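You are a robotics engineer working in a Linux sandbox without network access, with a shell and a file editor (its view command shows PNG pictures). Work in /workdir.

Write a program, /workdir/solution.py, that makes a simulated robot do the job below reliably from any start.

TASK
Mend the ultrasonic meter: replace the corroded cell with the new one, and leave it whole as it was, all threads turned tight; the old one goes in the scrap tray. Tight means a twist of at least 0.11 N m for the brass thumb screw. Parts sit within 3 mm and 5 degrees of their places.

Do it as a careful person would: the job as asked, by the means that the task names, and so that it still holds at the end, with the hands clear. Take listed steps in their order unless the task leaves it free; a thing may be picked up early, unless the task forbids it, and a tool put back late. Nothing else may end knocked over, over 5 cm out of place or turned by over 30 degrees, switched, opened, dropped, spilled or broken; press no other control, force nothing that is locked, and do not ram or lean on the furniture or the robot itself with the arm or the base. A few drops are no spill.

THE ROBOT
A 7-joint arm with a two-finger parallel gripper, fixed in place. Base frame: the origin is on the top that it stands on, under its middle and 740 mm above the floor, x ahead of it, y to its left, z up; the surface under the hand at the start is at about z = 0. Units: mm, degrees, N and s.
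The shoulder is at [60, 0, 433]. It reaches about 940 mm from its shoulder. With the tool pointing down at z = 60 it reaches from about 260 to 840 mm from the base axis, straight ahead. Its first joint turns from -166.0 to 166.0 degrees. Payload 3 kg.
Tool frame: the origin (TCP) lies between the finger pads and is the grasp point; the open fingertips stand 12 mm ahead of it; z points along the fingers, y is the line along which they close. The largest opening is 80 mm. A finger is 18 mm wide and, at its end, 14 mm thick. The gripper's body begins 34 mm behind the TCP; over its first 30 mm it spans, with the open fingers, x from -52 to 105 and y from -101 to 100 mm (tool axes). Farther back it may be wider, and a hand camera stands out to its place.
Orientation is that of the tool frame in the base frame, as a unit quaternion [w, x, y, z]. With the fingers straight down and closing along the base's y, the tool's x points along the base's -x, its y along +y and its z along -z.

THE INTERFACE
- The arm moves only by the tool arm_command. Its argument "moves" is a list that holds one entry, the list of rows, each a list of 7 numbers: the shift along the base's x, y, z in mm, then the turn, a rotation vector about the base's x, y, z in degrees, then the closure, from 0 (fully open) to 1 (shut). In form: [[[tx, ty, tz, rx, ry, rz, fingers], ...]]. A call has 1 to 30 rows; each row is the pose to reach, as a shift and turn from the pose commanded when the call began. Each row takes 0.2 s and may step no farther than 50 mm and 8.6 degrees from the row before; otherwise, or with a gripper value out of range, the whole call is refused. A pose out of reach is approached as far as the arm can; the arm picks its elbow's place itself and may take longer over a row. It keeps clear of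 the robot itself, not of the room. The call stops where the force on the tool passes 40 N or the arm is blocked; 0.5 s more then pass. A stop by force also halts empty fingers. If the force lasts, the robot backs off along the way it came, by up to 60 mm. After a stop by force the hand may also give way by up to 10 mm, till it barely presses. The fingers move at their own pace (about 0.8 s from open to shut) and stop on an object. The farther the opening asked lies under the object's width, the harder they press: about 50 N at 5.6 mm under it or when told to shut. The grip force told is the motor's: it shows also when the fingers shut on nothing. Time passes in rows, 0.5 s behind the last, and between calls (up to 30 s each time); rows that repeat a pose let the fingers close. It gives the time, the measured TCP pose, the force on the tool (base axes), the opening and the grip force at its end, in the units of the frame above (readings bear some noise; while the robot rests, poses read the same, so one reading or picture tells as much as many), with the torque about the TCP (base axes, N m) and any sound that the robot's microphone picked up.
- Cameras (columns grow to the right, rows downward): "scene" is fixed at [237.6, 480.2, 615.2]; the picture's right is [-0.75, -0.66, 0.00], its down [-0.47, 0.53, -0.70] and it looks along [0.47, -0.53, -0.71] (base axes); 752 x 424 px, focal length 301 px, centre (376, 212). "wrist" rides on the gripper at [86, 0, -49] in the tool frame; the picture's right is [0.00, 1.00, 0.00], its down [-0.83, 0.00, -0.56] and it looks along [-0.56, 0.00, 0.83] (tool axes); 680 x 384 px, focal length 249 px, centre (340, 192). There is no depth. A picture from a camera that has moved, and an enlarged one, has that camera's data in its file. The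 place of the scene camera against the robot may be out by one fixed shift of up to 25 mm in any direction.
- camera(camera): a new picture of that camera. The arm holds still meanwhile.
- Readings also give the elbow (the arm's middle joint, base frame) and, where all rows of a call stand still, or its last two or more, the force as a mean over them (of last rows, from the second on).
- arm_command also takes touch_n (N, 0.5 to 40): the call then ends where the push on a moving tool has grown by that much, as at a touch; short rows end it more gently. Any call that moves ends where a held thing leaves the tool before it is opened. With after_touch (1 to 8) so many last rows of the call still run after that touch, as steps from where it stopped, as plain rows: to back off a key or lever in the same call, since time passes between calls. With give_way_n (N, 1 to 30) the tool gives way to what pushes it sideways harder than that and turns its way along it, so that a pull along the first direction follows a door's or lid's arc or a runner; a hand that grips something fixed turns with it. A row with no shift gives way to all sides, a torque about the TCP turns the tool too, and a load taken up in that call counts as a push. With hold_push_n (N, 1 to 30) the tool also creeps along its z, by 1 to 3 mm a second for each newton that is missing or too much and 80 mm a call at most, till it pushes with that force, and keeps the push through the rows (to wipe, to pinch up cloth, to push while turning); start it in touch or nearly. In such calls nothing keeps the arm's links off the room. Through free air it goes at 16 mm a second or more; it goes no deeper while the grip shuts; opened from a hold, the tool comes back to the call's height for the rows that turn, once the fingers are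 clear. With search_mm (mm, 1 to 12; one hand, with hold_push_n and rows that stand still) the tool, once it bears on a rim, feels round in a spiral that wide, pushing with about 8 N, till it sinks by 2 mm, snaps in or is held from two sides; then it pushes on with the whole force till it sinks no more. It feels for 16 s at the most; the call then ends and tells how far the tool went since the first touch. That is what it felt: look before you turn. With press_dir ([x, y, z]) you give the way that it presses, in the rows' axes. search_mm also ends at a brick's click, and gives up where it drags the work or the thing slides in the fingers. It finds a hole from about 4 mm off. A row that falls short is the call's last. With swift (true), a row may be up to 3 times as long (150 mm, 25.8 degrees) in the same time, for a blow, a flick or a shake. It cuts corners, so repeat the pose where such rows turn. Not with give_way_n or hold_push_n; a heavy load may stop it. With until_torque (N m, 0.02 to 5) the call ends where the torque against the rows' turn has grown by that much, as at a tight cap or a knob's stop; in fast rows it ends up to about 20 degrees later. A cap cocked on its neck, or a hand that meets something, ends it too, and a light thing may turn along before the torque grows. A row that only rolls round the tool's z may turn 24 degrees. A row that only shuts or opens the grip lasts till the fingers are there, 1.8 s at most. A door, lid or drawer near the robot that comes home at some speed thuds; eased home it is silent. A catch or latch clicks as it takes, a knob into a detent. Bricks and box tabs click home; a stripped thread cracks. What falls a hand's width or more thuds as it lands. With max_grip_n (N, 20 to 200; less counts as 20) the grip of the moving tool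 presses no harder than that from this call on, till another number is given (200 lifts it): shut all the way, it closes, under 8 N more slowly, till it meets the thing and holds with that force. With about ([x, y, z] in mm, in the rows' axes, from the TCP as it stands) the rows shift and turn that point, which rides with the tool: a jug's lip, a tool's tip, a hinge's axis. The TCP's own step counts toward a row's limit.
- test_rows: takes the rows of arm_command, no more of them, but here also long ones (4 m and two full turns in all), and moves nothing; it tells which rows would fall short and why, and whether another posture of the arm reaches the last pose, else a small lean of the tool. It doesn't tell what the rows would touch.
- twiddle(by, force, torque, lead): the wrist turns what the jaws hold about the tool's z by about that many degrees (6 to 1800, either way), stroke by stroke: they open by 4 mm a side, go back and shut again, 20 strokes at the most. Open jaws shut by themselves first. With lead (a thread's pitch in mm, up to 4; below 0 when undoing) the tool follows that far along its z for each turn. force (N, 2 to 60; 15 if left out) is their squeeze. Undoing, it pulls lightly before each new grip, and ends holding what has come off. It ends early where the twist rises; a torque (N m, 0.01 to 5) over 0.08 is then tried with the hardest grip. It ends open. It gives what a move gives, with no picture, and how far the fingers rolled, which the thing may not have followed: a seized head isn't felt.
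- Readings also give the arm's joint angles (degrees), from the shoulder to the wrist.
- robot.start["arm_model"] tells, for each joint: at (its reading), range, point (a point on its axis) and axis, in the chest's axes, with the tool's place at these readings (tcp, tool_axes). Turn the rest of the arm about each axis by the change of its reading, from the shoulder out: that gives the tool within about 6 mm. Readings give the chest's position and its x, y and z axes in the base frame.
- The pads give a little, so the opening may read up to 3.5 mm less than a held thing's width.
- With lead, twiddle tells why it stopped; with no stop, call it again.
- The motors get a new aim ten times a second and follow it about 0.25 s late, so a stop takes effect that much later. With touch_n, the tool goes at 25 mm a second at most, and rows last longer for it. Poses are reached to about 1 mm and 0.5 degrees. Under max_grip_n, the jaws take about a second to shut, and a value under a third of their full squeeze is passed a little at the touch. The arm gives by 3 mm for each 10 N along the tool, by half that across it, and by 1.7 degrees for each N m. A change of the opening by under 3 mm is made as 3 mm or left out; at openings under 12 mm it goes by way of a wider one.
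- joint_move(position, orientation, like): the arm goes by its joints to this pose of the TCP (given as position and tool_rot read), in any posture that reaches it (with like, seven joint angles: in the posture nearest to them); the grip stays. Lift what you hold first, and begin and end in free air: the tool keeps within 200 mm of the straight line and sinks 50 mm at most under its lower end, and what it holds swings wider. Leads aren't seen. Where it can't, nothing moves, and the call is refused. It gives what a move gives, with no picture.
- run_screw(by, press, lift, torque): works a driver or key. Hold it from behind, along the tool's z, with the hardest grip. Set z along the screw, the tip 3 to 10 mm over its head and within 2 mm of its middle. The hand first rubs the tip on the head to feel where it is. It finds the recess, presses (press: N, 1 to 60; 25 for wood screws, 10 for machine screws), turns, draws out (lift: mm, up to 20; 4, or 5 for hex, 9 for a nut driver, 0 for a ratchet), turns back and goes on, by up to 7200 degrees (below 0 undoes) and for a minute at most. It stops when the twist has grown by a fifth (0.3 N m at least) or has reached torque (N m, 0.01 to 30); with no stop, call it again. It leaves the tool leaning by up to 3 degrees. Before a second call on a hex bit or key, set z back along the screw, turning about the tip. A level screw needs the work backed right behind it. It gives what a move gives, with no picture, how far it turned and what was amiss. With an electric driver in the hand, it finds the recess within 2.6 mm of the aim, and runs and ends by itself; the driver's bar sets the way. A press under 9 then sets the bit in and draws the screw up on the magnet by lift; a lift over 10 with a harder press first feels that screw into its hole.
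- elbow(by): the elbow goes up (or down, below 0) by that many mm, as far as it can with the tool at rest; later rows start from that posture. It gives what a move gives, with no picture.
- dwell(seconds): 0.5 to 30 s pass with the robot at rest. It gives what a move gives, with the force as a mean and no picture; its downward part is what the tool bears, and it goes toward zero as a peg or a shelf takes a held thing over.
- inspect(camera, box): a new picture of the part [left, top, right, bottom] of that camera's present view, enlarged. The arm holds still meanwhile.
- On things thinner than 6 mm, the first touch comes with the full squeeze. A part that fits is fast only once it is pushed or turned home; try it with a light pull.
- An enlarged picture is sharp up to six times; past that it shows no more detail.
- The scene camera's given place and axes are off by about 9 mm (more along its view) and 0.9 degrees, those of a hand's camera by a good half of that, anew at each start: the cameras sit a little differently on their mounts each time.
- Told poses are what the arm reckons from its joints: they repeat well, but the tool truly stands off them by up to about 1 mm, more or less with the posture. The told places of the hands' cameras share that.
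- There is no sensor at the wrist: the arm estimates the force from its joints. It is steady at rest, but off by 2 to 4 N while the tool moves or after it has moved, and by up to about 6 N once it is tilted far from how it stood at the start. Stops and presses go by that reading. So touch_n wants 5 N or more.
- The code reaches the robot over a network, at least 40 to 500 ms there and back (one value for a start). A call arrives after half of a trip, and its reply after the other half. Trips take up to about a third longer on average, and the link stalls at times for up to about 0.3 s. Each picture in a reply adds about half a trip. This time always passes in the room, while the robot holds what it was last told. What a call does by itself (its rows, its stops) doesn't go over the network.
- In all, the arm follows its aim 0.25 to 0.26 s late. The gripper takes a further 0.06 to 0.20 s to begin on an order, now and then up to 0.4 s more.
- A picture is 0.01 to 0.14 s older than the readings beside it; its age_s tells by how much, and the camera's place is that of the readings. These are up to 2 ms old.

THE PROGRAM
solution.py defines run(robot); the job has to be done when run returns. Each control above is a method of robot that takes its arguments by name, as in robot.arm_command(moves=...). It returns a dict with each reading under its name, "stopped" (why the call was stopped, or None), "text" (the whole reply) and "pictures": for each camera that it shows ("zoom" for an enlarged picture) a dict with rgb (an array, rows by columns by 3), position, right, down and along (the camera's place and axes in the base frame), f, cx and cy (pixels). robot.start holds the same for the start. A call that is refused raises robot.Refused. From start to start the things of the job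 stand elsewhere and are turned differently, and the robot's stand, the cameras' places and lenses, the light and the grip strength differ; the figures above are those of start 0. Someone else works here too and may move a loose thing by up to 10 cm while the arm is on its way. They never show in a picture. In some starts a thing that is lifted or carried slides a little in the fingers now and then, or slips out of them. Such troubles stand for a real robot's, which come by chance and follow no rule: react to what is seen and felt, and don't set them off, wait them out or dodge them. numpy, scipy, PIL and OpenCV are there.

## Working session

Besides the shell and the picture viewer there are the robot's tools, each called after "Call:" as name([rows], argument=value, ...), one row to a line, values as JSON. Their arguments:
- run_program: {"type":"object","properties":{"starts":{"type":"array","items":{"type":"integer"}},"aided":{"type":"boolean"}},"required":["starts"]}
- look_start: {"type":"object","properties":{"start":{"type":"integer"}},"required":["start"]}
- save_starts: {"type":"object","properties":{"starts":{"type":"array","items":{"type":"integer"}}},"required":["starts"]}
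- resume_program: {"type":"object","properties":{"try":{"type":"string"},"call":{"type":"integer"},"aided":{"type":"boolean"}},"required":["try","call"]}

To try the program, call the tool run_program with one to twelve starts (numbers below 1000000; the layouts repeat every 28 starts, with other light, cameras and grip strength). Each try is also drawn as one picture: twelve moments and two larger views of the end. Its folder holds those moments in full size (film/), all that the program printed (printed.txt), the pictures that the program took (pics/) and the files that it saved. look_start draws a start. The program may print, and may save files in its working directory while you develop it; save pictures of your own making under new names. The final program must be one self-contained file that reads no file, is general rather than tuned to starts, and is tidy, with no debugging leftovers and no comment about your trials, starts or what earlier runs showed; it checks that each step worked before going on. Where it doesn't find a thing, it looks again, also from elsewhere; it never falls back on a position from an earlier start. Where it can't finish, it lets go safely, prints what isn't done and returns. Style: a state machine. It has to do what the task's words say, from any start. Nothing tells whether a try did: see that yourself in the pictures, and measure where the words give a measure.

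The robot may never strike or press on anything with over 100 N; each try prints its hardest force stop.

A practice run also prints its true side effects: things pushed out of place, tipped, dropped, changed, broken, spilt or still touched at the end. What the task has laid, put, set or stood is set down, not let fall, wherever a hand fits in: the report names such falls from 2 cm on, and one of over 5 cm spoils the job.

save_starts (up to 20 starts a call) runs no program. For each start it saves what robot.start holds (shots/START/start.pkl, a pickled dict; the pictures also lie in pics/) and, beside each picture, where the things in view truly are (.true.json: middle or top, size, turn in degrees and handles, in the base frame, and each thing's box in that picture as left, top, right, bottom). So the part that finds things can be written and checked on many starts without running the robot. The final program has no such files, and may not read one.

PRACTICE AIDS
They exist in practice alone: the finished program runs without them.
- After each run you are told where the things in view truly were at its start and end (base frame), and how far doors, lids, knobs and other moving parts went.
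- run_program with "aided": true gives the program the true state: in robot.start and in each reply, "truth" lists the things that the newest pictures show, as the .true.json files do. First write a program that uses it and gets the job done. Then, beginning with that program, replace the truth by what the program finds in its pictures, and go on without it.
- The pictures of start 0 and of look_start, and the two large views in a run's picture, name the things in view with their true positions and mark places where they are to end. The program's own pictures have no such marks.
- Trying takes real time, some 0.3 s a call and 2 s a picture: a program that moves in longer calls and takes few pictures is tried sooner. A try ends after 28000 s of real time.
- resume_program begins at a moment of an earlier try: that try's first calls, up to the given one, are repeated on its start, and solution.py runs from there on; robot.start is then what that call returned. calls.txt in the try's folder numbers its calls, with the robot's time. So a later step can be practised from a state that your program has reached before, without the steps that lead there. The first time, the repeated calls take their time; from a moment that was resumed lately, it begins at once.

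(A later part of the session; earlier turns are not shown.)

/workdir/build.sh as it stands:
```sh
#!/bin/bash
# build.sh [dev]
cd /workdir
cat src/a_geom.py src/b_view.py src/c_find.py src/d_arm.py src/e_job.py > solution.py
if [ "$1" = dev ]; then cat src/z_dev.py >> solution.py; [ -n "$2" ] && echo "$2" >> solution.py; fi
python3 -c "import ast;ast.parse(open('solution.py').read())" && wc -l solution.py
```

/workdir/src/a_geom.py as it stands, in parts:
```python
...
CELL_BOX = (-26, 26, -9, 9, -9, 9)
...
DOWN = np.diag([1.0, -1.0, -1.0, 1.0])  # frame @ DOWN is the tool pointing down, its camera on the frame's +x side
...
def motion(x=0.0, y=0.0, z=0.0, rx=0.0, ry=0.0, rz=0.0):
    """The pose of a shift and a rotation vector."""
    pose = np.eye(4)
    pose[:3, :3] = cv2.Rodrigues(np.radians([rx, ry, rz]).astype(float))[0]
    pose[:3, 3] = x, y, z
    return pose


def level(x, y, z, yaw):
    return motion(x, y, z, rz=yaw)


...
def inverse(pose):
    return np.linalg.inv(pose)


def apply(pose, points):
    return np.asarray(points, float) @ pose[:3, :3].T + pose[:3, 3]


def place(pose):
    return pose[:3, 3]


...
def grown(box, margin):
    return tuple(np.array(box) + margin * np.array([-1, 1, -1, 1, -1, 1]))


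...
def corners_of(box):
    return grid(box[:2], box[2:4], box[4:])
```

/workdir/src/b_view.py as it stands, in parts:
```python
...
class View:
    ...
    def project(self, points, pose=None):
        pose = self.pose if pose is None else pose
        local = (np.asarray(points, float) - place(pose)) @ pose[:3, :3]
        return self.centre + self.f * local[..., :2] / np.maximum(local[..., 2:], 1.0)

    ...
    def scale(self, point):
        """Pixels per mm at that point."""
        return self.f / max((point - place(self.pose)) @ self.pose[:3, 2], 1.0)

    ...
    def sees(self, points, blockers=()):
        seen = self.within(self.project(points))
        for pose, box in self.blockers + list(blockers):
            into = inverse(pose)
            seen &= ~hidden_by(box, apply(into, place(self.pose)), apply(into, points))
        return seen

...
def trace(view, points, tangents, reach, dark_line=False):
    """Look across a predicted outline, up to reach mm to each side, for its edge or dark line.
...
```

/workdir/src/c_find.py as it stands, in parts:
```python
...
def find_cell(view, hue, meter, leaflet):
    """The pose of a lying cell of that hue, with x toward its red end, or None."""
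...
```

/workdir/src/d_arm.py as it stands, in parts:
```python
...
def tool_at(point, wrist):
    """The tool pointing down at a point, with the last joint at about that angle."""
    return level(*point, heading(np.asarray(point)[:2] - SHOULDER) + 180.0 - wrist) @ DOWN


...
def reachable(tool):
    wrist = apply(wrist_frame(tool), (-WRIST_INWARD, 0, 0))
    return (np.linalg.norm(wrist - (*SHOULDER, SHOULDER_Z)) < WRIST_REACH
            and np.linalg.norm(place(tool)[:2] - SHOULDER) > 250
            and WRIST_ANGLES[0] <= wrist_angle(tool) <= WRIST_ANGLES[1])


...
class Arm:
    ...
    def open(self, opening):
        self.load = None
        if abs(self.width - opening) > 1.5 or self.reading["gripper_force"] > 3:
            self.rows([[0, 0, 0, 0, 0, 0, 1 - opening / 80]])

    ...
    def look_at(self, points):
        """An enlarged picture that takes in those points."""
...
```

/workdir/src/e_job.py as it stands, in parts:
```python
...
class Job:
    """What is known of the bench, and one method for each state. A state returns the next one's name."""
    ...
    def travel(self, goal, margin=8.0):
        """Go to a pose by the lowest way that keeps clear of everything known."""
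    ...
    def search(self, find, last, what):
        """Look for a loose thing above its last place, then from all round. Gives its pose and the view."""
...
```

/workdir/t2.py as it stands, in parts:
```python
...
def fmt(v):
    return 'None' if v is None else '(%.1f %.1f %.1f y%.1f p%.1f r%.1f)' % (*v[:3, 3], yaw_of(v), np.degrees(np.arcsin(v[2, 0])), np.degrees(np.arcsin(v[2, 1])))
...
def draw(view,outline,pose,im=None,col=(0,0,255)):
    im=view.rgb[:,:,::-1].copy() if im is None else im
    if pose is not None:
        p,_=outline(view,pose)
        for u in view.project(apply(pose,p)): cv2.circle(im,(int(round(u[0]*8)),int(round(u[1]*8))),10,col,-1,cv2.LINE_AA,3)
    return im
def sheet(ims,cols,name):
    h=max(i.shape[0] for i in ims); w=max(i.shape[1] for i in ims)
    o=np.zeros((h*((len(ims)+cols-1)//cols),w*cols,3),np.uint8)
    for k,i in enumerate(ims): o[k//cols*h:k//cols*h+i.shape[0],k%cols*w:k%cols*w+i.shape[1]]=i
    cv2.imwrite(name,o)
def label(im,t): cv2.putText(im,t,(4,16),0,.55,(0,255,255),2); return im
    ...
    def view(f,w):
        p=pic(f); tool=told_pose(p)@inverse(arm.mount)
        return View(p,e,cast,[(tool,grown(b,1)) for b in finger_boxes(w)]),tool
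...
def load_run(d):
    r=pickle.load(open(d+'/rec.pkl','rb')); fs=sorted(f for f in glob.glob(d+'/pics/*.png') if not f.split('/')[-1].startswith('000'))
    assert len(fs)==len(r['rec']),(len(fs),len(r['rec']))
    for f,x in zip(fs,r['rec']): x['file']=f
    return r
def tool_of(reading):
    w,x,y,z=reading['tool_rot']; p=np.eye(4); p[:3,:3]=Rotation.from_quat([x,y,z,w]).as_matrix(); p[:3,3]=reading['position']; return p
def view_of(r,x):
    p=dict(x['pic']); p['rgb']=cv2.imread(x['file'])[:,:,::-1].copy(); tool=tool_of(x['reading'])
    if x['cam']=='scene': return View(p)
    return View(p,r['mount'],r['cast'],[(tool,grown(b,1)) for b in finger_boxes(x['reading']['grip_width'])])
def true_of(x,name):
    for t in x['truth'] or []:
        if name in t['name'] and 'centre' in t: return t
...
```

```bash
cd /workdir && grep -v '^     #' runs/019_start0/printed.txt | cut -c1-330
```

```text
   0.0 == locate_meter (call 0)
   6.7 == survey (call 5)
  20.9 lcd share=1.00 pose=(535.2 192.3 -4.3 y179.3 p-0.2 r0.0) 
  23.9 lcd share=1.00 pose=(538.6 198.0 -4.9 y179.3 p0.2 r0.5) 
  26.6 lcd share=1.00 pose=(543.3 195.7 -5.2 y179.3 p0.4 r0.2) 
  29.7 lcd share=1.00 pose=(545.8 191.7 -4.1 y179.3 p0.2 r-0.1) 
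  32.4 lcd share=1.00 pose=(542.7 186.8 -4.0 y179.4 p-0.1 r-0.4) 
  32.4 calibrated strain=0.39 mount=[1.61, -2.7, -6.82, -0.24, 0.12, -0.79] meter=(539.9 192.5 -0.0 y-180.0 p0.0 r0.0)   TRUE ery cover [540.0, 192.0, 92.0] y180.0 t0
  32.4 survey leaflet=(460.1 -43.5 -0.0 y179.0 p0.0 r0.0) tray=(765.3 72.8 0.0 y179.1 p-0.0 r0.0) cell=(378.0 320.2 9.7 y-49.3 p2.0 r-0.0)   TRUE new cell [378.0, 320.0, 9.0] y-49.0 t0 | crap tray [770.0, 70.0, 15.0] y180.0 t0 | leaflet [461.0, -140.0, 133.0] y178.0 t0
  32.4 == undo_screw (call 21)
 109.4 pull rise=2.89 force=[-0.7, -1.6, -0.6] 
 111.6 screw    TRUE umb screw [584.0, 192.0, 97.0] y-180.0 t0 | umb screw [496.0, 192.0, 101.0] y13.0 t0
 112.9 == undo_screw (call 49)
 187.4 pull rise=3.25 force=[0.5, -1.0, -1.7] 
 189.6 screw    TRUE umb screw [584.0, 192.0, 101.0] y17.0 t0 | umb screw [496.0, 192.0, 101.0] y13.0 t0
 190.7 == fetch_cover (call 77)
 194.3 seen cover=(539.9 192.7 77.9 y-180.0 p0.2 r0.0) share=0.96   TRUE ery cover [540.0, 192.0, 92.0] y-180.0 t0
 202.5 == park_cover (call 85)
 205.5 held cover=(579.8 332.7 15.5 y-179.7 p0.1 r-0.1) guess=(579.7 332.4 16.4 y-179.9 p-0.1 r-0.1)   TRUE ery cover [580.0, 332.0, 30.0] y-180.0 t0
 211.0 parked cover=(579.3 332.9 -0.9 y-179.7 p0.3 r-0.0)   TRUE ery cover [579.0, 333.0, 14.0] y-180.0 t0
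 211.0 == fetch_cell (call 91)
 211.0 == pull_old_cell (call 91)
 220.2 == bin_old_cell (call 96)
 223.3 seen tray=(768.5 71.3 0.0 y-179.7 p-0.0 r-0.0)   TRUE crap tray [770.0, 70.0, 15.0] y180.0 t0
 230.6 binned cell=(768.5 71.8 15.7 y-179.7 p0.0 r0.2)   TRUE new cell [378.0, 320.0, 9.0] y-49.0 t0 | oded cell [768.0, 71.0, 13.0] y-180.0 t0
 230.6 == fetch_cell (call 102)
 234.5 rough cell=(378.1 320.4 9.3 y-49.5 p-1.5 r0.0) cost=0.00   TRUE new cell [378.0, 320.0, 9.0] y-49.0 t0 | oded cell [768.0, 71.0, 13.0] y-180.0 t0
 239.3 == fetch_cell (call 107)
 241.1 rough cell=(342.8 403.2 10.4 y-49.6 p-0.9 r-0.0) cost=0.00   TRUE new cell [343.0, 404.0, 9.0] y-51.0 t64 | oded cell [768.0, 71.0, 13.0] y-180.0 t0
 243.2 fine cell=(341.0 406.1 9.0 y-50.9 p-1.3 r0.0) share=0.82 cost=0.00 tool=(341.1 406.0 13.5 y-50.9 p-1.3 r0.0) opening=34 direct=True   TRUE new cell [343.0, 404.0, 9.0] y-51.0 t64 | oded cell [768.0, 71.0, 13.0] y-180.0 t0
 249.7 == insert_cell (call 115)
 254.0 held cell=(540.3 237.7 117.0 y-179.8 p0.6 r0.2) guess=(539.9 237.3 118.9 y-179.9 p-0.1 r0.2)   TRUE new cell [538.0, 237.0, 119.0] y-180.0 t63 | oded cell [768.0, 71.0, 13.0] y-180.0 t0
 255.8 held cell=(540.1 192.3 112.3 y179.8 p0.2 r-0.0) guess=(539.9 192.3 112.4 y179.8 p0.3 r-0.0)   TRUE new cell [537.0, 192.0, 114.0] y180.0 t63 | oded cell [768.0, 71.0, 13.0] y-180.0 t0
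 260.4 pressed cell=(542.6 192.7 89.0 y-179.8 p-0.1 r-0.2) force=[3.9, -1.2, 8.1]   TRUE new cell [540.0, 192.0, 91.0] y-180.0 t64 | oded cell [768.0, 71.0, 13.0] y-180.0 t0
 264.2 == check_cell (call 124)
 271.3 cell proud=-1.39 band=0.35 body=0.17   TRUE new cell [540.0, 192.0, 91.0] y-180.0 t65 | oded cell [768.0, 71.0, 13.0] y-180.0 t0
 271.3 == fetch_cover (call 130)
 275.2 seen cover=(579.3 332.8 -0.5 y-179.8 p0.0 r0.1) share=0.94   TRUE ery cover [579.0, 333.0, 14.0] y-180.0 t0
 283.4 == seat_cover (call 139)
 286.3 held cover=(539.3 193.0 109.3 y-179.8 p0.4 r0.0) guess=(539.5 192.5 109.8 y-179.8 p-0.1 r0.0)   TRUE ery cover [539.0, 192.0, 124.0] y-180.0 t0
 289.5 held cover=(539.9 192.2 86.6 y-179.8 p0.1 r-0.3) guess=(540.0 192.6 87.0 y-179.9 p0.0 r-0.3)   TRUE ery cover [540.0, 192.0, 102.0] y-180.0 t0
 295.4 seated cover=(540.0 192.6 77.7 y179.8 p0.2 r0.2) share=1.00   TRUE ery cover [540.0, 192.0, 92.0] y180.0 t0
 295.4 == start_screw (call 149)
 323.2 pull rise=-0.47 force=[0.5, 0.3, -0.8] 
 327.0 screw    TRUE umb screw [584.0, 192.0, 101.0] y16.0 t0 | umb screw [496.0, 192.0, 100.0] y-95.0 t0 | umb screw [623.0, 333.0, 31.0] y17.0 t0 | umb screw [536.0, 333.0, 31.0] y13.0 t0
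 328.1 == start_screw (call 162)
 350.6 pull rise=0.06 force=[0.4, -1.2, 0.1] 
 352.8 screw    TRUE umb screw [584.0, 192.0, 100.0] y-95.0 t0 | umb screw [496.0, 192.0, 100.0] y-95.0 t0 | umb screw [623.0, 333.0, 31.0] y17.0 t0 | umb screw [536.0, 333.0, 31.0] y13.0 t0
 353.9 == tighten_screw (call 174)
 428.4 screw words=['fingers rolled: 90.0\nstrokes: 3\nstopped: the twist at the wrist rose to the torque asked for']   TRUE umb screw [584.0, 192.0, 97.0] y-13.0 t0 | umb screw [496.0, 192.0, 100.0] y-95.0 t0 | umb screw [623.0, 333.0, 31.0] y17.0 t0 | umb screw [536.0, 333.0, 31.0] y13.0 t0
 432.3 screw    TRUE umb screw [584.0, 192.0, 97.0] y-23.0 t0 | umb screw [496.0, 192.0, 100.0] y-95.0 t0 | umb screw [623.0, 333.0, 31.0] y17.0 t0 | umb screw [536.0, 333.0, 31.0] y13.0 t0
 433.4 == tighten_screw (call 197)
 520.5 screw words=['fingers rolled: 135.0\nstrokes: 4\nstopped: the twist at the wrist rose to the torque asked for']   TRUE umb screw [584.0, 192.0, 97.0] y-23.0 t0 | umb screw [496.0, 192.0, 97.0] y-12.0 t0 | umb screw [623.0, 333.0, 31.0] y17.0 t0 | umb screw [536.0, 333.0, 31.0] y13.0 t0
 524.3 screw    TRUE umb screw [584.0, 192.0, 97.0] y-23.0 t0 | umb screw [496.0, 192.0, 97.0] y-21.0 t0 | umb screw [623.0, 333.0, 31.0] y17.0 t0 | umb screw [536.0, 333.0, 31.0] y13.0 t0
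 525.4 == withdraw (call 220)
 527.3 end meter=(539.9 192.5 -0.0 y-180.0 p0.0 r0.0) leaflet=(460.1 -43.5 -0.0 y179.0 p0.0 r0.0) tray=(768.5 71.3 0.0 y-179.7 p-0.0 r-0.0)   TRUE ery cover [540.0, 192.0, 92.0] y180.0 t0 | crap tray [770.0, 70.0, 15.0] y-180.0 t0 | leaflet [461.0, -140.0, 133.0] y178.0 t0
```

View /workdir/runs/019_start0/film.png

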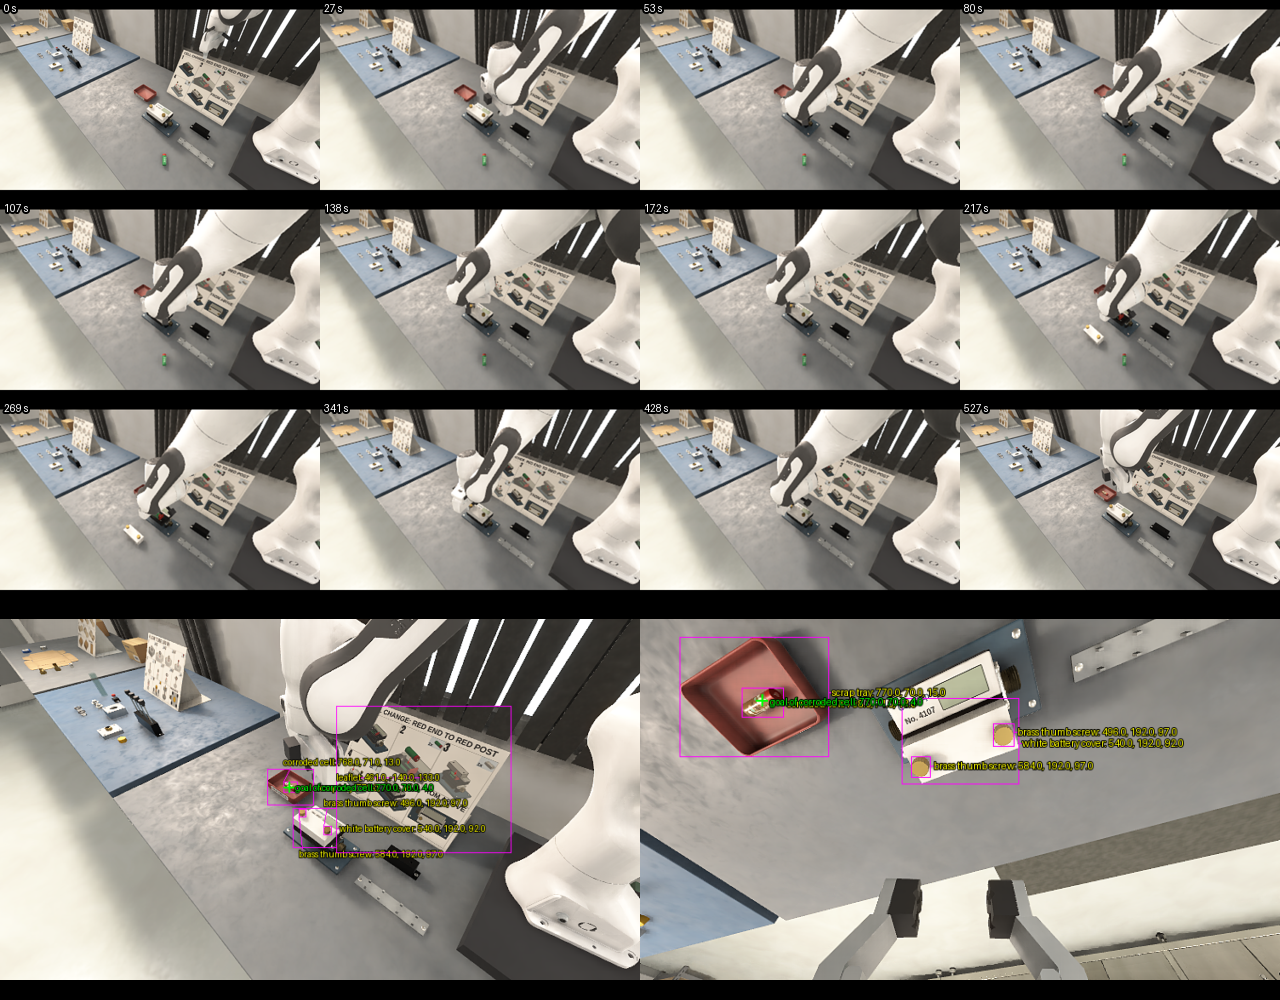

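```bash
cd /workdir; cat > t5.py <<'E'
from t2 import *
r=load_run('runs/019_start0'); ims=[]
for x in r['rec']:
    if x['state'] in('fetch_cell','insert_cell','check_cell'):
        v=view_of(r,x); t=true_of(x,'new cell'); 
        if t is None: continue
        print(x['file'],x['state'],t, fmt(tool_of(x['reading'])))
        c=level(*t['centre'],t['yaw'])
        im=draw(v,cell_outline,c); ims.append(label(im,x['file'][-12:]))
sheet(ims,2,'pics/t.png')
E
python3 t5.py; sed -n '/== insert_cell/,/== fetch_cover/p' runs/019_start0/printed.txt | cut -c1-200
```

```text
runs/019_start0/pics/132_wrist.png fetch_cell {'name': 'new cell', 'centre': [378.0, 320.0, 9.0], 'size': [50.0, 18.0, 18.0], 'yaw': -49.0, 'tilt': 0, 'foot_top_z': [0.0, 18.0]} (377.8 320.5 160.2 y-140.5 p-0.2 r-0.2)
runs/019_start0/pics/135_zoom.png fetch_cell {'name': 'new cell', 'centre': [343.0, 404.0, 9.0], 'size': [50.0, 18.0, 18.0], 'yaw': -51.0, 'tilt': 64, 'foot_top_z': [-3.0, 21.0]} (379.6 319.6 64.1 y-49.5 p-1.2 r0.1)
runs/019_start0/pics/137_wrist.png fetch_cell {'name': 'new cell', 'centre': [343.0, 404.0, 9.0], 'size': [50.0, 18.0, 18.0], 'yaw': -51.0, 'tilt': 64, 'foot_top_z': [-3.0, 21.0]} (378.4 320.3 159.6 y-49.2 p0.1 r0.3)
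runs/019_start0/pics/140_zoom.png fetch_cell {'name': 'new cell', 'centre': [343.0, 404.0, 9.0], 'size': [50.0, 18.0, 18.0], 'yaw': -51.0, 'tilt': 64, 'foot_top_z': [-3.0, 21.0]} (343.4 402.5 64.7 y-49.8 p-0.7 r-0.1)
runs/019_start0/pics/146_zoom.png insert_cell {'name': 'new cell', 'centre': [538.0, 237.0, 119.0], 'size': [50.0, 18.0, 18.0], 'yaw': -180.0, 'tilt': 63, 'foot_top_z': [107.0, 132.0]} (539.9 237.3 123.4 y-179.9 p-0.1 r-0.2)
runs/019_start0/pics/149_zoom.png insert_cell {'name': 'new cell', 'centre': [537.0, 192.0, 114.0], 'size': [50.0, 18.0, 18.0], 'yaw': 180.0, 'tilt': 63, 'foot_top_z': [102.0, 127.0]} (539.5 191.8 118.8 y179.8 p-0.5 r0.0)
runs/019_start0/pics/161_zoom.png check_cell {'name': 'new cell', 'centre': [540.0, 192.0, 91.0], 'size': [50.0, 18.0, 18.0], 'yaw': -180.0, 'tilt': 65, 'foot_top_z': [79.0, 103.0]} (539.7 192.2 151.9 y-179.8 p0.2 r-0.1)
 249.7 == insert_cell (call 115)
     #116 arm_command t254.0 p[539.9, 237.3, 123.4] F[-0.5, -0.7, -1.1] w16.6 g50.2 J7 -3 el[214, 200, 640]  
 254.0 held cell=(540.3 237.7 117.0 y-179.8 p0.6 r0.2) guess=(539.9 237.3 118.9 y-179.9 p-0.1 r0.2)   TRUE new cell [538.0, 237.0, 119.0] y-180.0 t63 | oded cell [768.0, 71.0, 13.0] y-180.0 t0
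     #118 arm_command t255.8 p[539.5, 191.8, 118.8] F[0.2, -0.3, -1.8] w16.6 g49.9 J7 -9 el[226, 183, 646]  
 255.8 held cell=(540.1 192.3 112.3 y179.8 p0.2 r-0.0) guess=(539.9 192.3 112.4 y179.8 p0.3 r-0.0)   TRUE new cell [537.0, 192.0, 114.0] y180.0 t63 | oded cell [768.0, 71.0, 13.0] y-180.0 t0
     #120 arm_command t257.3 p[539.8, 192.0, 117.0] F[0.7, -0.9, -1.7] w16.6 g50.5 J7 -9 el[227, 184, 645]  
     #121 arm_command t260.4 p[542.0, 192.2, 95.5] F[3.9, -1.2, 8.1] w16.6 g49.4 J7 -11 el[240, 188, 631]  
 260.4 pressed cell=(542.6 192.7 89.0 y-179.8 p-0.1 r-0.2) force=[3.9, -1.2, 8.1]   TRUE new cell [540.0, 192.0, 91.0] y-180.0 t64 | oded cell [768.0, 71.0, 13.0] y-180.0 t0
     #122 arm_command t261.5 p[542.1, 192.2, 95.5] F[-0.9, -0.5, 0.4] w16.6 g49.7 J7 -12 el[238, 190, 630]  
     #123 arm_command t263.1 p[542.1, 192.2, 95.5] F[-1.1, -1.1, 0.0] w25.0 g0.1 J7 -12 el[238, 190, 630]  
     #124 arm_command t264.2 p[542.0, 192.4, 120.2] F[0.5, -0.9, -0.7] w25.0 g0.1 J7 -10 el[226, 184, 646]  
 264.2 == check_cell (call 124)
     #125 arm_command t265.3 p[542.1, 192.2, 120.1] F[0.5, -0.7, -0.4] w5.8 g0.0 J7 -10 el[226, 184, 646]  
     #126 arm_command t266.4 p[540.0, 192.9, 119.0] F[-1.0, -0.4, -1.0] w5.8 g0.0 J7 -10 el[226, 184, 646]  
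     #127 arm_command t268.5 p[540.8, 192.4, 110.6] F[-3.0, -1.6, 11.8] w5.8 g1.3 J7 -10 el[231, 186, 640]  
     #128 arm_command t269.8 p[539.7, 192.3, 152.0] F[0.7, -0.2, -1.3] w5.8 g0.1 J7 -6 el[210, 172, 667]  
     #129 arm_command t271.3 p[539.7, 192.2, 151.9] F[0.7, -0.4, -1.4] w57.9 g0.0 J7 -6 el[210, 172, 666]  
 271.3 cell proud=-1.39 band=0.35 body=0.17   TRUE new cell [540.0, 192.0, 91.0] y-180.0 t65 | oded cell [768.0, 71.0, 13.0] y-180.0 t0
 271.3 == fetch_cover (call 130)
```

View /workdir/pics/t.png

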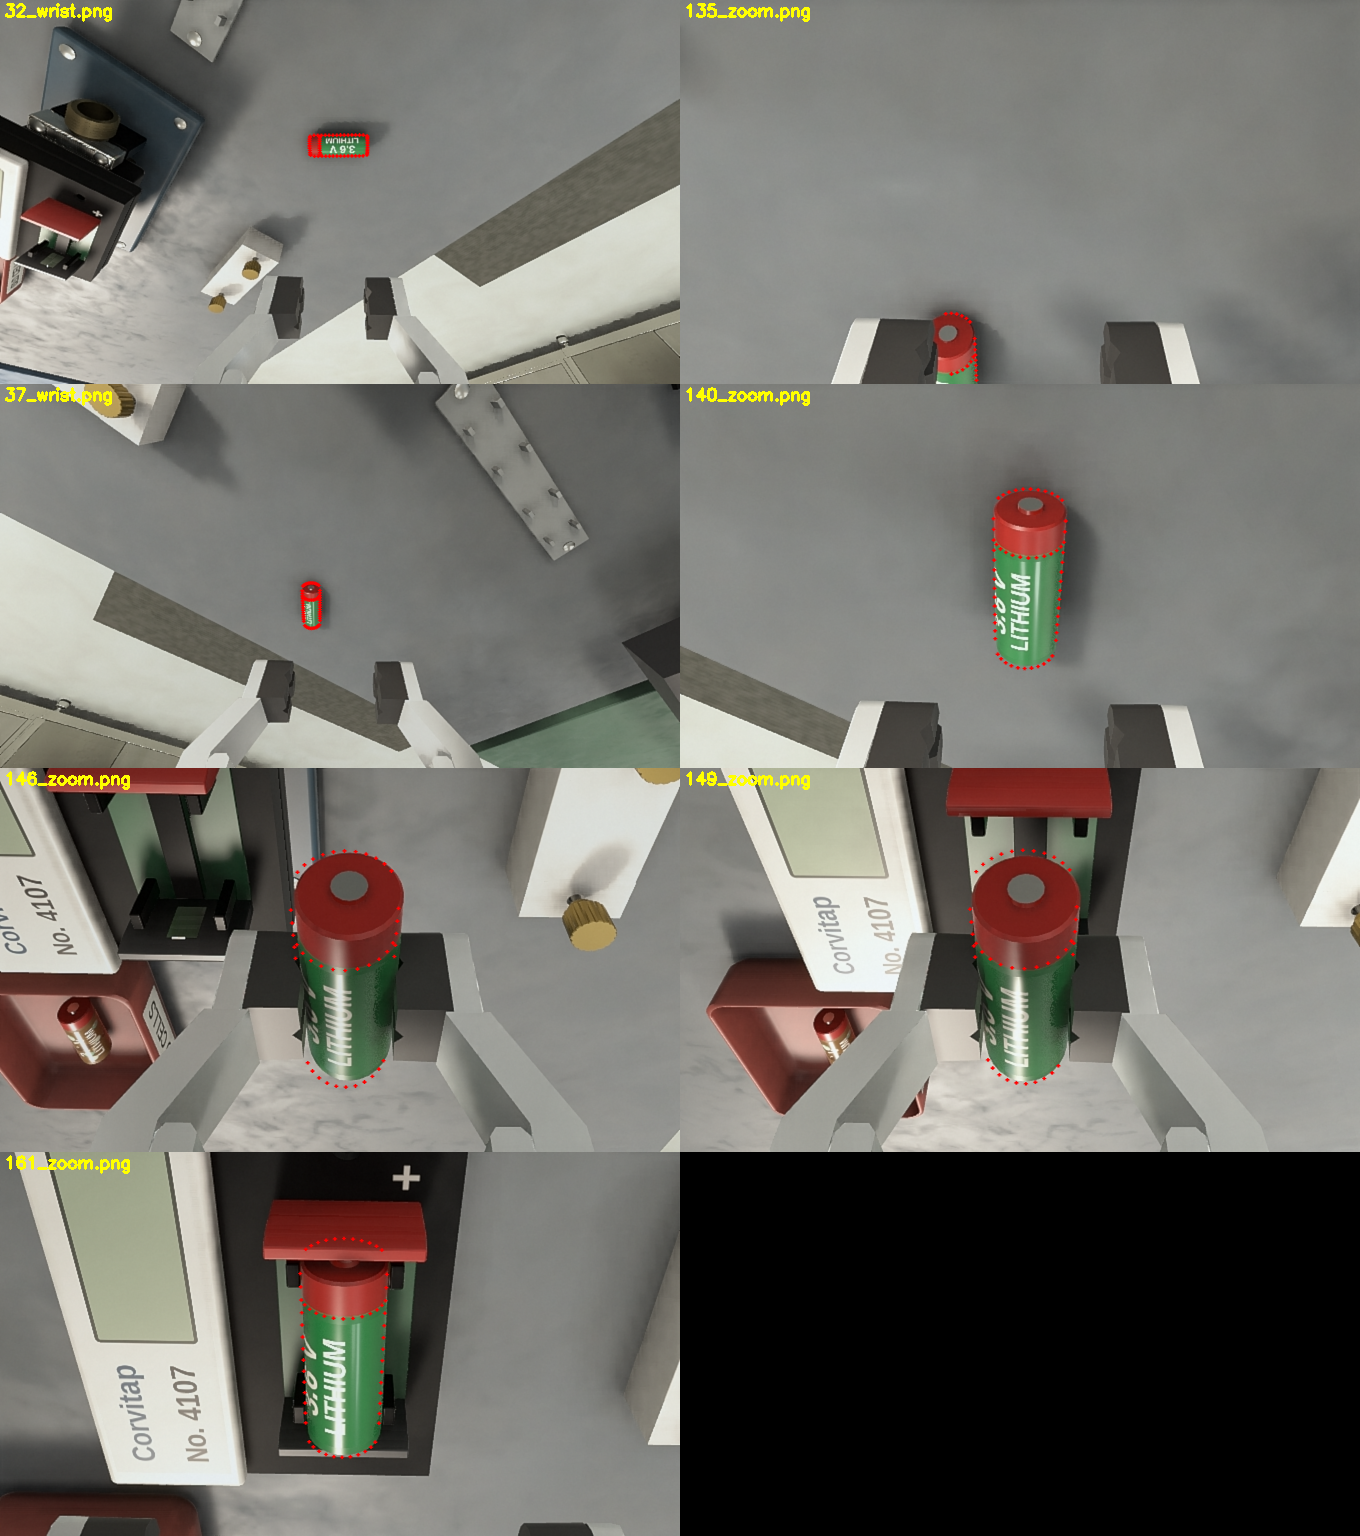

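```bash
cd /workdir && cat > x_cell.py <<'E'
def _cellviews(self):
    arm=self.arm; c=self.cells['new']
    self.cells['new'],_=self.search(lambda v: find_cell(v,'green',self.meter,self.leaflet), c,'c'); c=self.cells['new']
    arm.open(70)
    for w,z in ((-170,45),(-140,70),(-110,45),(-80,70),(-50,45),(-20,70),(10,45),(40,70),(70,45)):
        t=tool_at(place(c)+(0,0,z),w); self.travel(t@motion(x=-10))
        arm.look_at(apply(c,corners_of(grown(CELL_BOX,8))))
    for turn in (0,180):
      for z in (25,40):
        t=c@motion(z=z,rz=turn)@DOWN
        if reachable(t):
            self.travel(t); arm.look_at(apply(c,corners_of(grown(CELL_BOX,8))))
    return 'withdraw'
Job.choose_step=_cellviews
E
./build.sh dev "$(cat x_cell.py)"
```

```text
1559 solution.py
```

Call:
run_program(starts=[0,3], aided=true)

```text
start 0: the program ran to its end; ended at 71 s after 48 calls; force stops 0; side effects: none; picture: runs/020_start0/film.png
truly, at the start (base frame, mm): white battery cover middle [540.0, 192.0, 92.0], turned 180.0 degrees; new cell middle [378.0, 320.0, 9.0], turned -49.0 degrees; brass thumb screw middle [584.0, 192.0, 97.0], turned -180.0 degrees; brass thumb screw middle [496.0, 192.0, 97.0], turned -180.0 degrees; scrap tray top [770.0, 70.0, 4.0], turned 0.0 degrees; leaflet middle [461.0, -140.0, 133.0], turned 178.0 degrees
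truly, at the end (base frame, mm): white battery cover middle [540.0, 192.0, 92.0], turned 180.0 degrees; new cell middle [378.0, 320.0, 9.0], turned -49.0 degrees; brass thumb screw middle [584.0, 192.0, 97.0], turned -180.0 degrees; brass thumb screw middle [496.0, 192.0, 97.0], turned -180.0 degrees; scrap tray top [770.0, 70.0, 4.0], turned 0.0 degrees; scrap tray middle [770.0, 70.0, 15.0], turned 180.0 degrees; leaflet middle [461.0, -140.0, 133.0], turned 178.0 degrees
   0.0 == locate_meter (call 0)
   6.8 == survey (call 5)
  20.7 lcd share=1.00 pose=(534.9 192.5 -4.1 y179.3 p-0.2 r0.0) 
  23.8 lcd share=1.00 pose=(538.8 197.8 -5.1 y179.3 p0.2 r0.5) 
  26.5 lcd share=1.00 pose=(543.1 195.7 -5.4 y179.3 p0.4 r0.2) 
  29.6 lcd share=1.00 pose=(545.7 191.6 -4.1 y179.3 p0.2 r-0.1) 
  32.2 lcd share=1.00 pose=(542.7 186.8 -4.0 y179.4 p-0.1 r-0.5) 
  32.2 calibrated strain=0.63 mount=[1.81, -2.8, -6.83, -0.28, 0.07, -0.74] meter=(539.9 192.4 -0.0 y180.0 p0.0 r0.0)   TRUE ery cover [540.0, 192.0, 92.0] y180.0 t0
  32.2 survey leaflet=(463.8 -41.6 -0.0 y178.0 p0.0 r0.0) tray=(765.4 72.5 0.0 y178.7 p-0.0 r0.0) cell=(378.1 321.0 9.4 y-49.5 p2.6 r-0.0)   TRUE new cell [378.0, 320.0, 9.0] y-49.0 t0 | crap tray [770.0, 70.0, 15.0] y180.0 t0 | leaflet [461.0, -140.0, 133.0] y178.0 t0
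  68.5 == withdraw (call 47)
  71.4 end meter=(539.9 192.4 -0.0 y180.0 p0.0 r0.0) leaflet=(463.8 -41.6 -0.0 y178.0 p0.0 r0.0) tray=(765.4 72.5 0.0 y178.7 p-0.0 r0.0)   TRUE ery cover [540.0, 192.0, 92.0] y180.0 t0 | crap tray [770.0, 70.0, 15.0] y180.0 t0 | leaflet [461.0, -140.0, 133.0] y178.0 t0

start 3: the program ran to its end; ended at 86 s after 54 calls; force stops 0; side effects: none; picture: runs/020_start3/film.png
truly, at the start (base frame, mm): white battery cover middle [490.0, 192.0, 92.0], turned 180.0 degrees; new cell middle [326.0, 258.0, 9.0], turned 14.0 degrees; brass thumb screw middle [534.0, 192.0, 97.0], turned -180.0 degrees; brass thumb screw middle [446.0, 192.0, 97.0], turned -180.0 degrees; scrap tray top [720.0, 70.0, 4.0], turned 0.0 degrees; scrap tray middle [720.0, 70.0, 15.0], turned 180.0 degrees
truly, at the end (base frame, mm): white battery cover middle [490.0, 192.0, 92.0], turned 180.0 degrees; new cell middle [326.0, 258.0, 9.0], turned 14.0 degrees; brass thumb screw middle [534.0, 192.0, 97.0], turned -180.0 degrees; brass thumb screw middle [446.0, 192.0, 97.0], turned -180.0 degrees; scrap tray top [720.0, 70.0, 4.0], turned 0.0 degrees; leaflet middle [439.0, -116.0, 133.0], turned -175.0 degrees; scrap tray middle [720.0, 70.0, 15.0], turned 180.0 degrees
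   0.0 == locate_meter (call 0)
   6.0 == survey (call 5)
  20.3 lcd share=1.00 pose=(491.3 188.4 -7.3 y-179.8 p-0.2 r-0.2) 
  23.4 lcd share=1.00 pose=(487.3 189.2 -8.5 y-179.8 p-0.4 r0.3) 
  26.1 lcd share=1.00 pose=(486.0 193.5 -8.5 y-179.8 p-0.0 r0.5) 
  29.3 lcd share=1.00 pose=(489.6 196.6 -7.7 y-179.8 p-0.0 r0.0) 
  32.0 lcd share=1.00 pose=(493.0 195.9 -8.0 y-179.8 p0.3 r-0.3) 
  32.0 calibrated strain=0.42 mount=[-4.37, 3.06, -6.81, -0.4, -0.03, 0.19] meter=(490.2 192.4 -0.0 y-180.0 p0.0 r0.0)   TRUE ery cover [490.0, 192.0, 92.0] y180.0 t0
  32.0 survey leaflet=(430.2 -18.3 -0.0 y-175.0 p0.0 r0.0) tray=(717.6 72.0 0.0 y1.7 p0.0 r-0.0) cell=(324.8 259.7 6.5 y9.2 p11.2 r0.6)   TRUE new cell [326.0, 258.0, 9.0] y14.0 t0 | crap tray [720.0, 70.0, 15.0] y180.0 t0 | leaflet [439.0, -116.0, 133.0] y-175.0 t0
  81.5 == withdraw (call 53)
  85.8 end meter=(490.2 192.4 -0.0 y-180.0 p0.0 r0.0) leaflet=(430.2 -18.3 -0.0 y-175.0 p0.0 r0.0) tray=(717.6 72.0 0.0 y1.7 p0.0 r-0.0)   TRUE ery cover [490.0, 192.0, 92.0] y180.0 t0 | crap tray [720.0, 70.0, 15.0] y180.0 t0 | leaflet [439.0, -116.0, 133.0] y-175.0 t0
```

```bash
cd /workdir && cat > t6.py <<'E'
from t2 import *
def outl(view,pose,P):
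    R,xb,rb,xm,xf,rf=P
    eye = apply(inverse(pose), place(view.pose))
    toward, spread = np.arctan2(eye[2], eye[1]), np.arccos(min(R / np.hypot(*eye[1:]), 1.0))
    points, tangents = [], []
    for angle, x in itertools.product((toward - spread, toward + spread), np.linspace(-22, 21, 14)):
        points.append((x, R * np.cos(angle), R * np.sin(angle))); tangents.append((1.0, 0.0, 0.0))
    for x, r, far_side in ((xb,rb, eye[0] < xb), (xm,R, False), (xf,rf, eye[0] > xf)):
        for angle in toward + np.pi * far_side + np.linspace(-1.1, 1.1, 11):
            points.append((x, r * np.cos(angle), r * np.sin(angle))); tangents.append((0.0, -np.sin(angle), np.cos(angle)))
    return np.array(points), np.array(tangents)
P0=np.array([9,-25,9,15.5,24,9.])
for d in sys.argv[1:]:
    r=load_run(d); xs=[x for x in r['rec'][11:] if x['kind']=='inspect']
    vs=[view_of(r,x) for x in xs]; t=true_of(xs[0],'new cell'); c=level(*t['centre'],t['yaw']); P=P0.copy(); c0=c.copy()
    for reach in (2,1.2,.8):
        ms=[]
        for v in vs:
            p,tg=outl(v,c,P); f,n,g=trace(v,apply(c,p),tg@c[:3,:3].T,reach); g&=v.sees(apply(c,p)); ms.append((v,f,n,g))
        def res(u,raw=False):
            cc=c0@level(0,u[0],0,u[1]); o=[]
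            for (v,f,n,g),own in zip(ms,u[8:].reshape(-1,3)):
                p,_=outl(v,cc,u[2:8]); m=((v.project(apply(cc,p)+own)-f)*n).sum(1)/v.scale(place(cc))*g
                o.append(m)
            if raw: return np.array(o)
            return np.concatenate([np.concatenate(o)/.08,u[8:]/.4])
        u=least_squares(res,np.r_[0,0,P,np.zeros(3*len(vs))],loss='soft_l1').x; P=u[2:8]; c=c0@level(0,u[0],0,u[1])
    print(d,len(vs),np.round(u[:8],2), 'len',P[4]-P[1]); print(np.round(u[8:].reshape(-1,3),1).tolist()); m=res(u,True)
    print('resid sides',np.round(np.median(np.abs(m[:,:28])),3),'back',np.round(np.median(m[:,28:39],1),2),'\nband',np.round(np.median(m[:,39:50],1),2),'\nfront',np.round(np.median(m[:,50:],1),2))
    sheet([draw(v,lambda a,b:outl(a,b,P),motion(*own)@c) for v,own in zip(vs,u[8:].reshape(-1,3))],3,'pics/t.png')
E
python3 t6.py runs/020_start3 runs/020_start0
```

```text
runs/020_start3 13 [  0.38   0.3    9.06 -24.26   8.83  16.16  23.53   8.88] len 47.788904437936964
[[0.2, 0.1, -0.5], [0.4, 0.3, -0.1], [0.2, 0.2, -0.2], [0.1, 0.1, -0.4], [0.1, -0.7, 0.3], [-0.2, -0.6, 0.4], [0.0, -0.3, -0.2], [-0.2, 0.1, -0.0], [-0.4, 0.0, -0.2], [-0.1, 0.1, -0.6], [0.2, 0.1, -0.5], [-0.1, 0.1, -0.2], [-0.2, 0.0, -0.3]]
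resid sides 0.06 back [ 0.    0.03  0.04  0.03 -0.03  0.   -0.01  0.01  0.02 -0.05 -0.04  0.01
  0.01] 
band [ 0.01  0.01 -0.02  0.07 -0.05 -0.03 -0.01 -0.   -0.02  0.08  0.06 -0.03
 -0.03] 
front [ 0.02  0.01 -0.05  0.35  0.19  0.01 -0.04  0.03  0.03  0.05  0.03  0.03
  0.01]
runs/020_start0 11 [ -0.35  -0.28   8.96 -24.34   8.8   16.17  23.97   8.38] len 48.31050312045634
[[-0.1, -0.2, -0.8], [-0.1, 0.1, -0.5], [0.2, -0.2, -0.2], [0.0, 0.2, -0.5], [0.1, 0.0, -0.3], [0.1, -0.2, 0.1], [-0.5, -0.2, 0.2], [-0.3, 0.2, 0.7], [-0.1, 0.6, 0.2], [0.4, -0.1, -0.1], [0.2, -0.1, -0.3]]
resid sides 0.086 back [-0.   -0.04  0.02  0.01  0.04 -0.   -0.01  0.   -0.02 -0.02 -0.02] 
band [-0.02  0.   -0.02 -0.01 -0.01  0.01  0.02  0.02 -0.04  0.01  0.  ] 
front [ 0.04 -0.04 -0.01 -0.01 -0.    0.04 -0.01 -0.05  0.04 -0.   -0.01]
```

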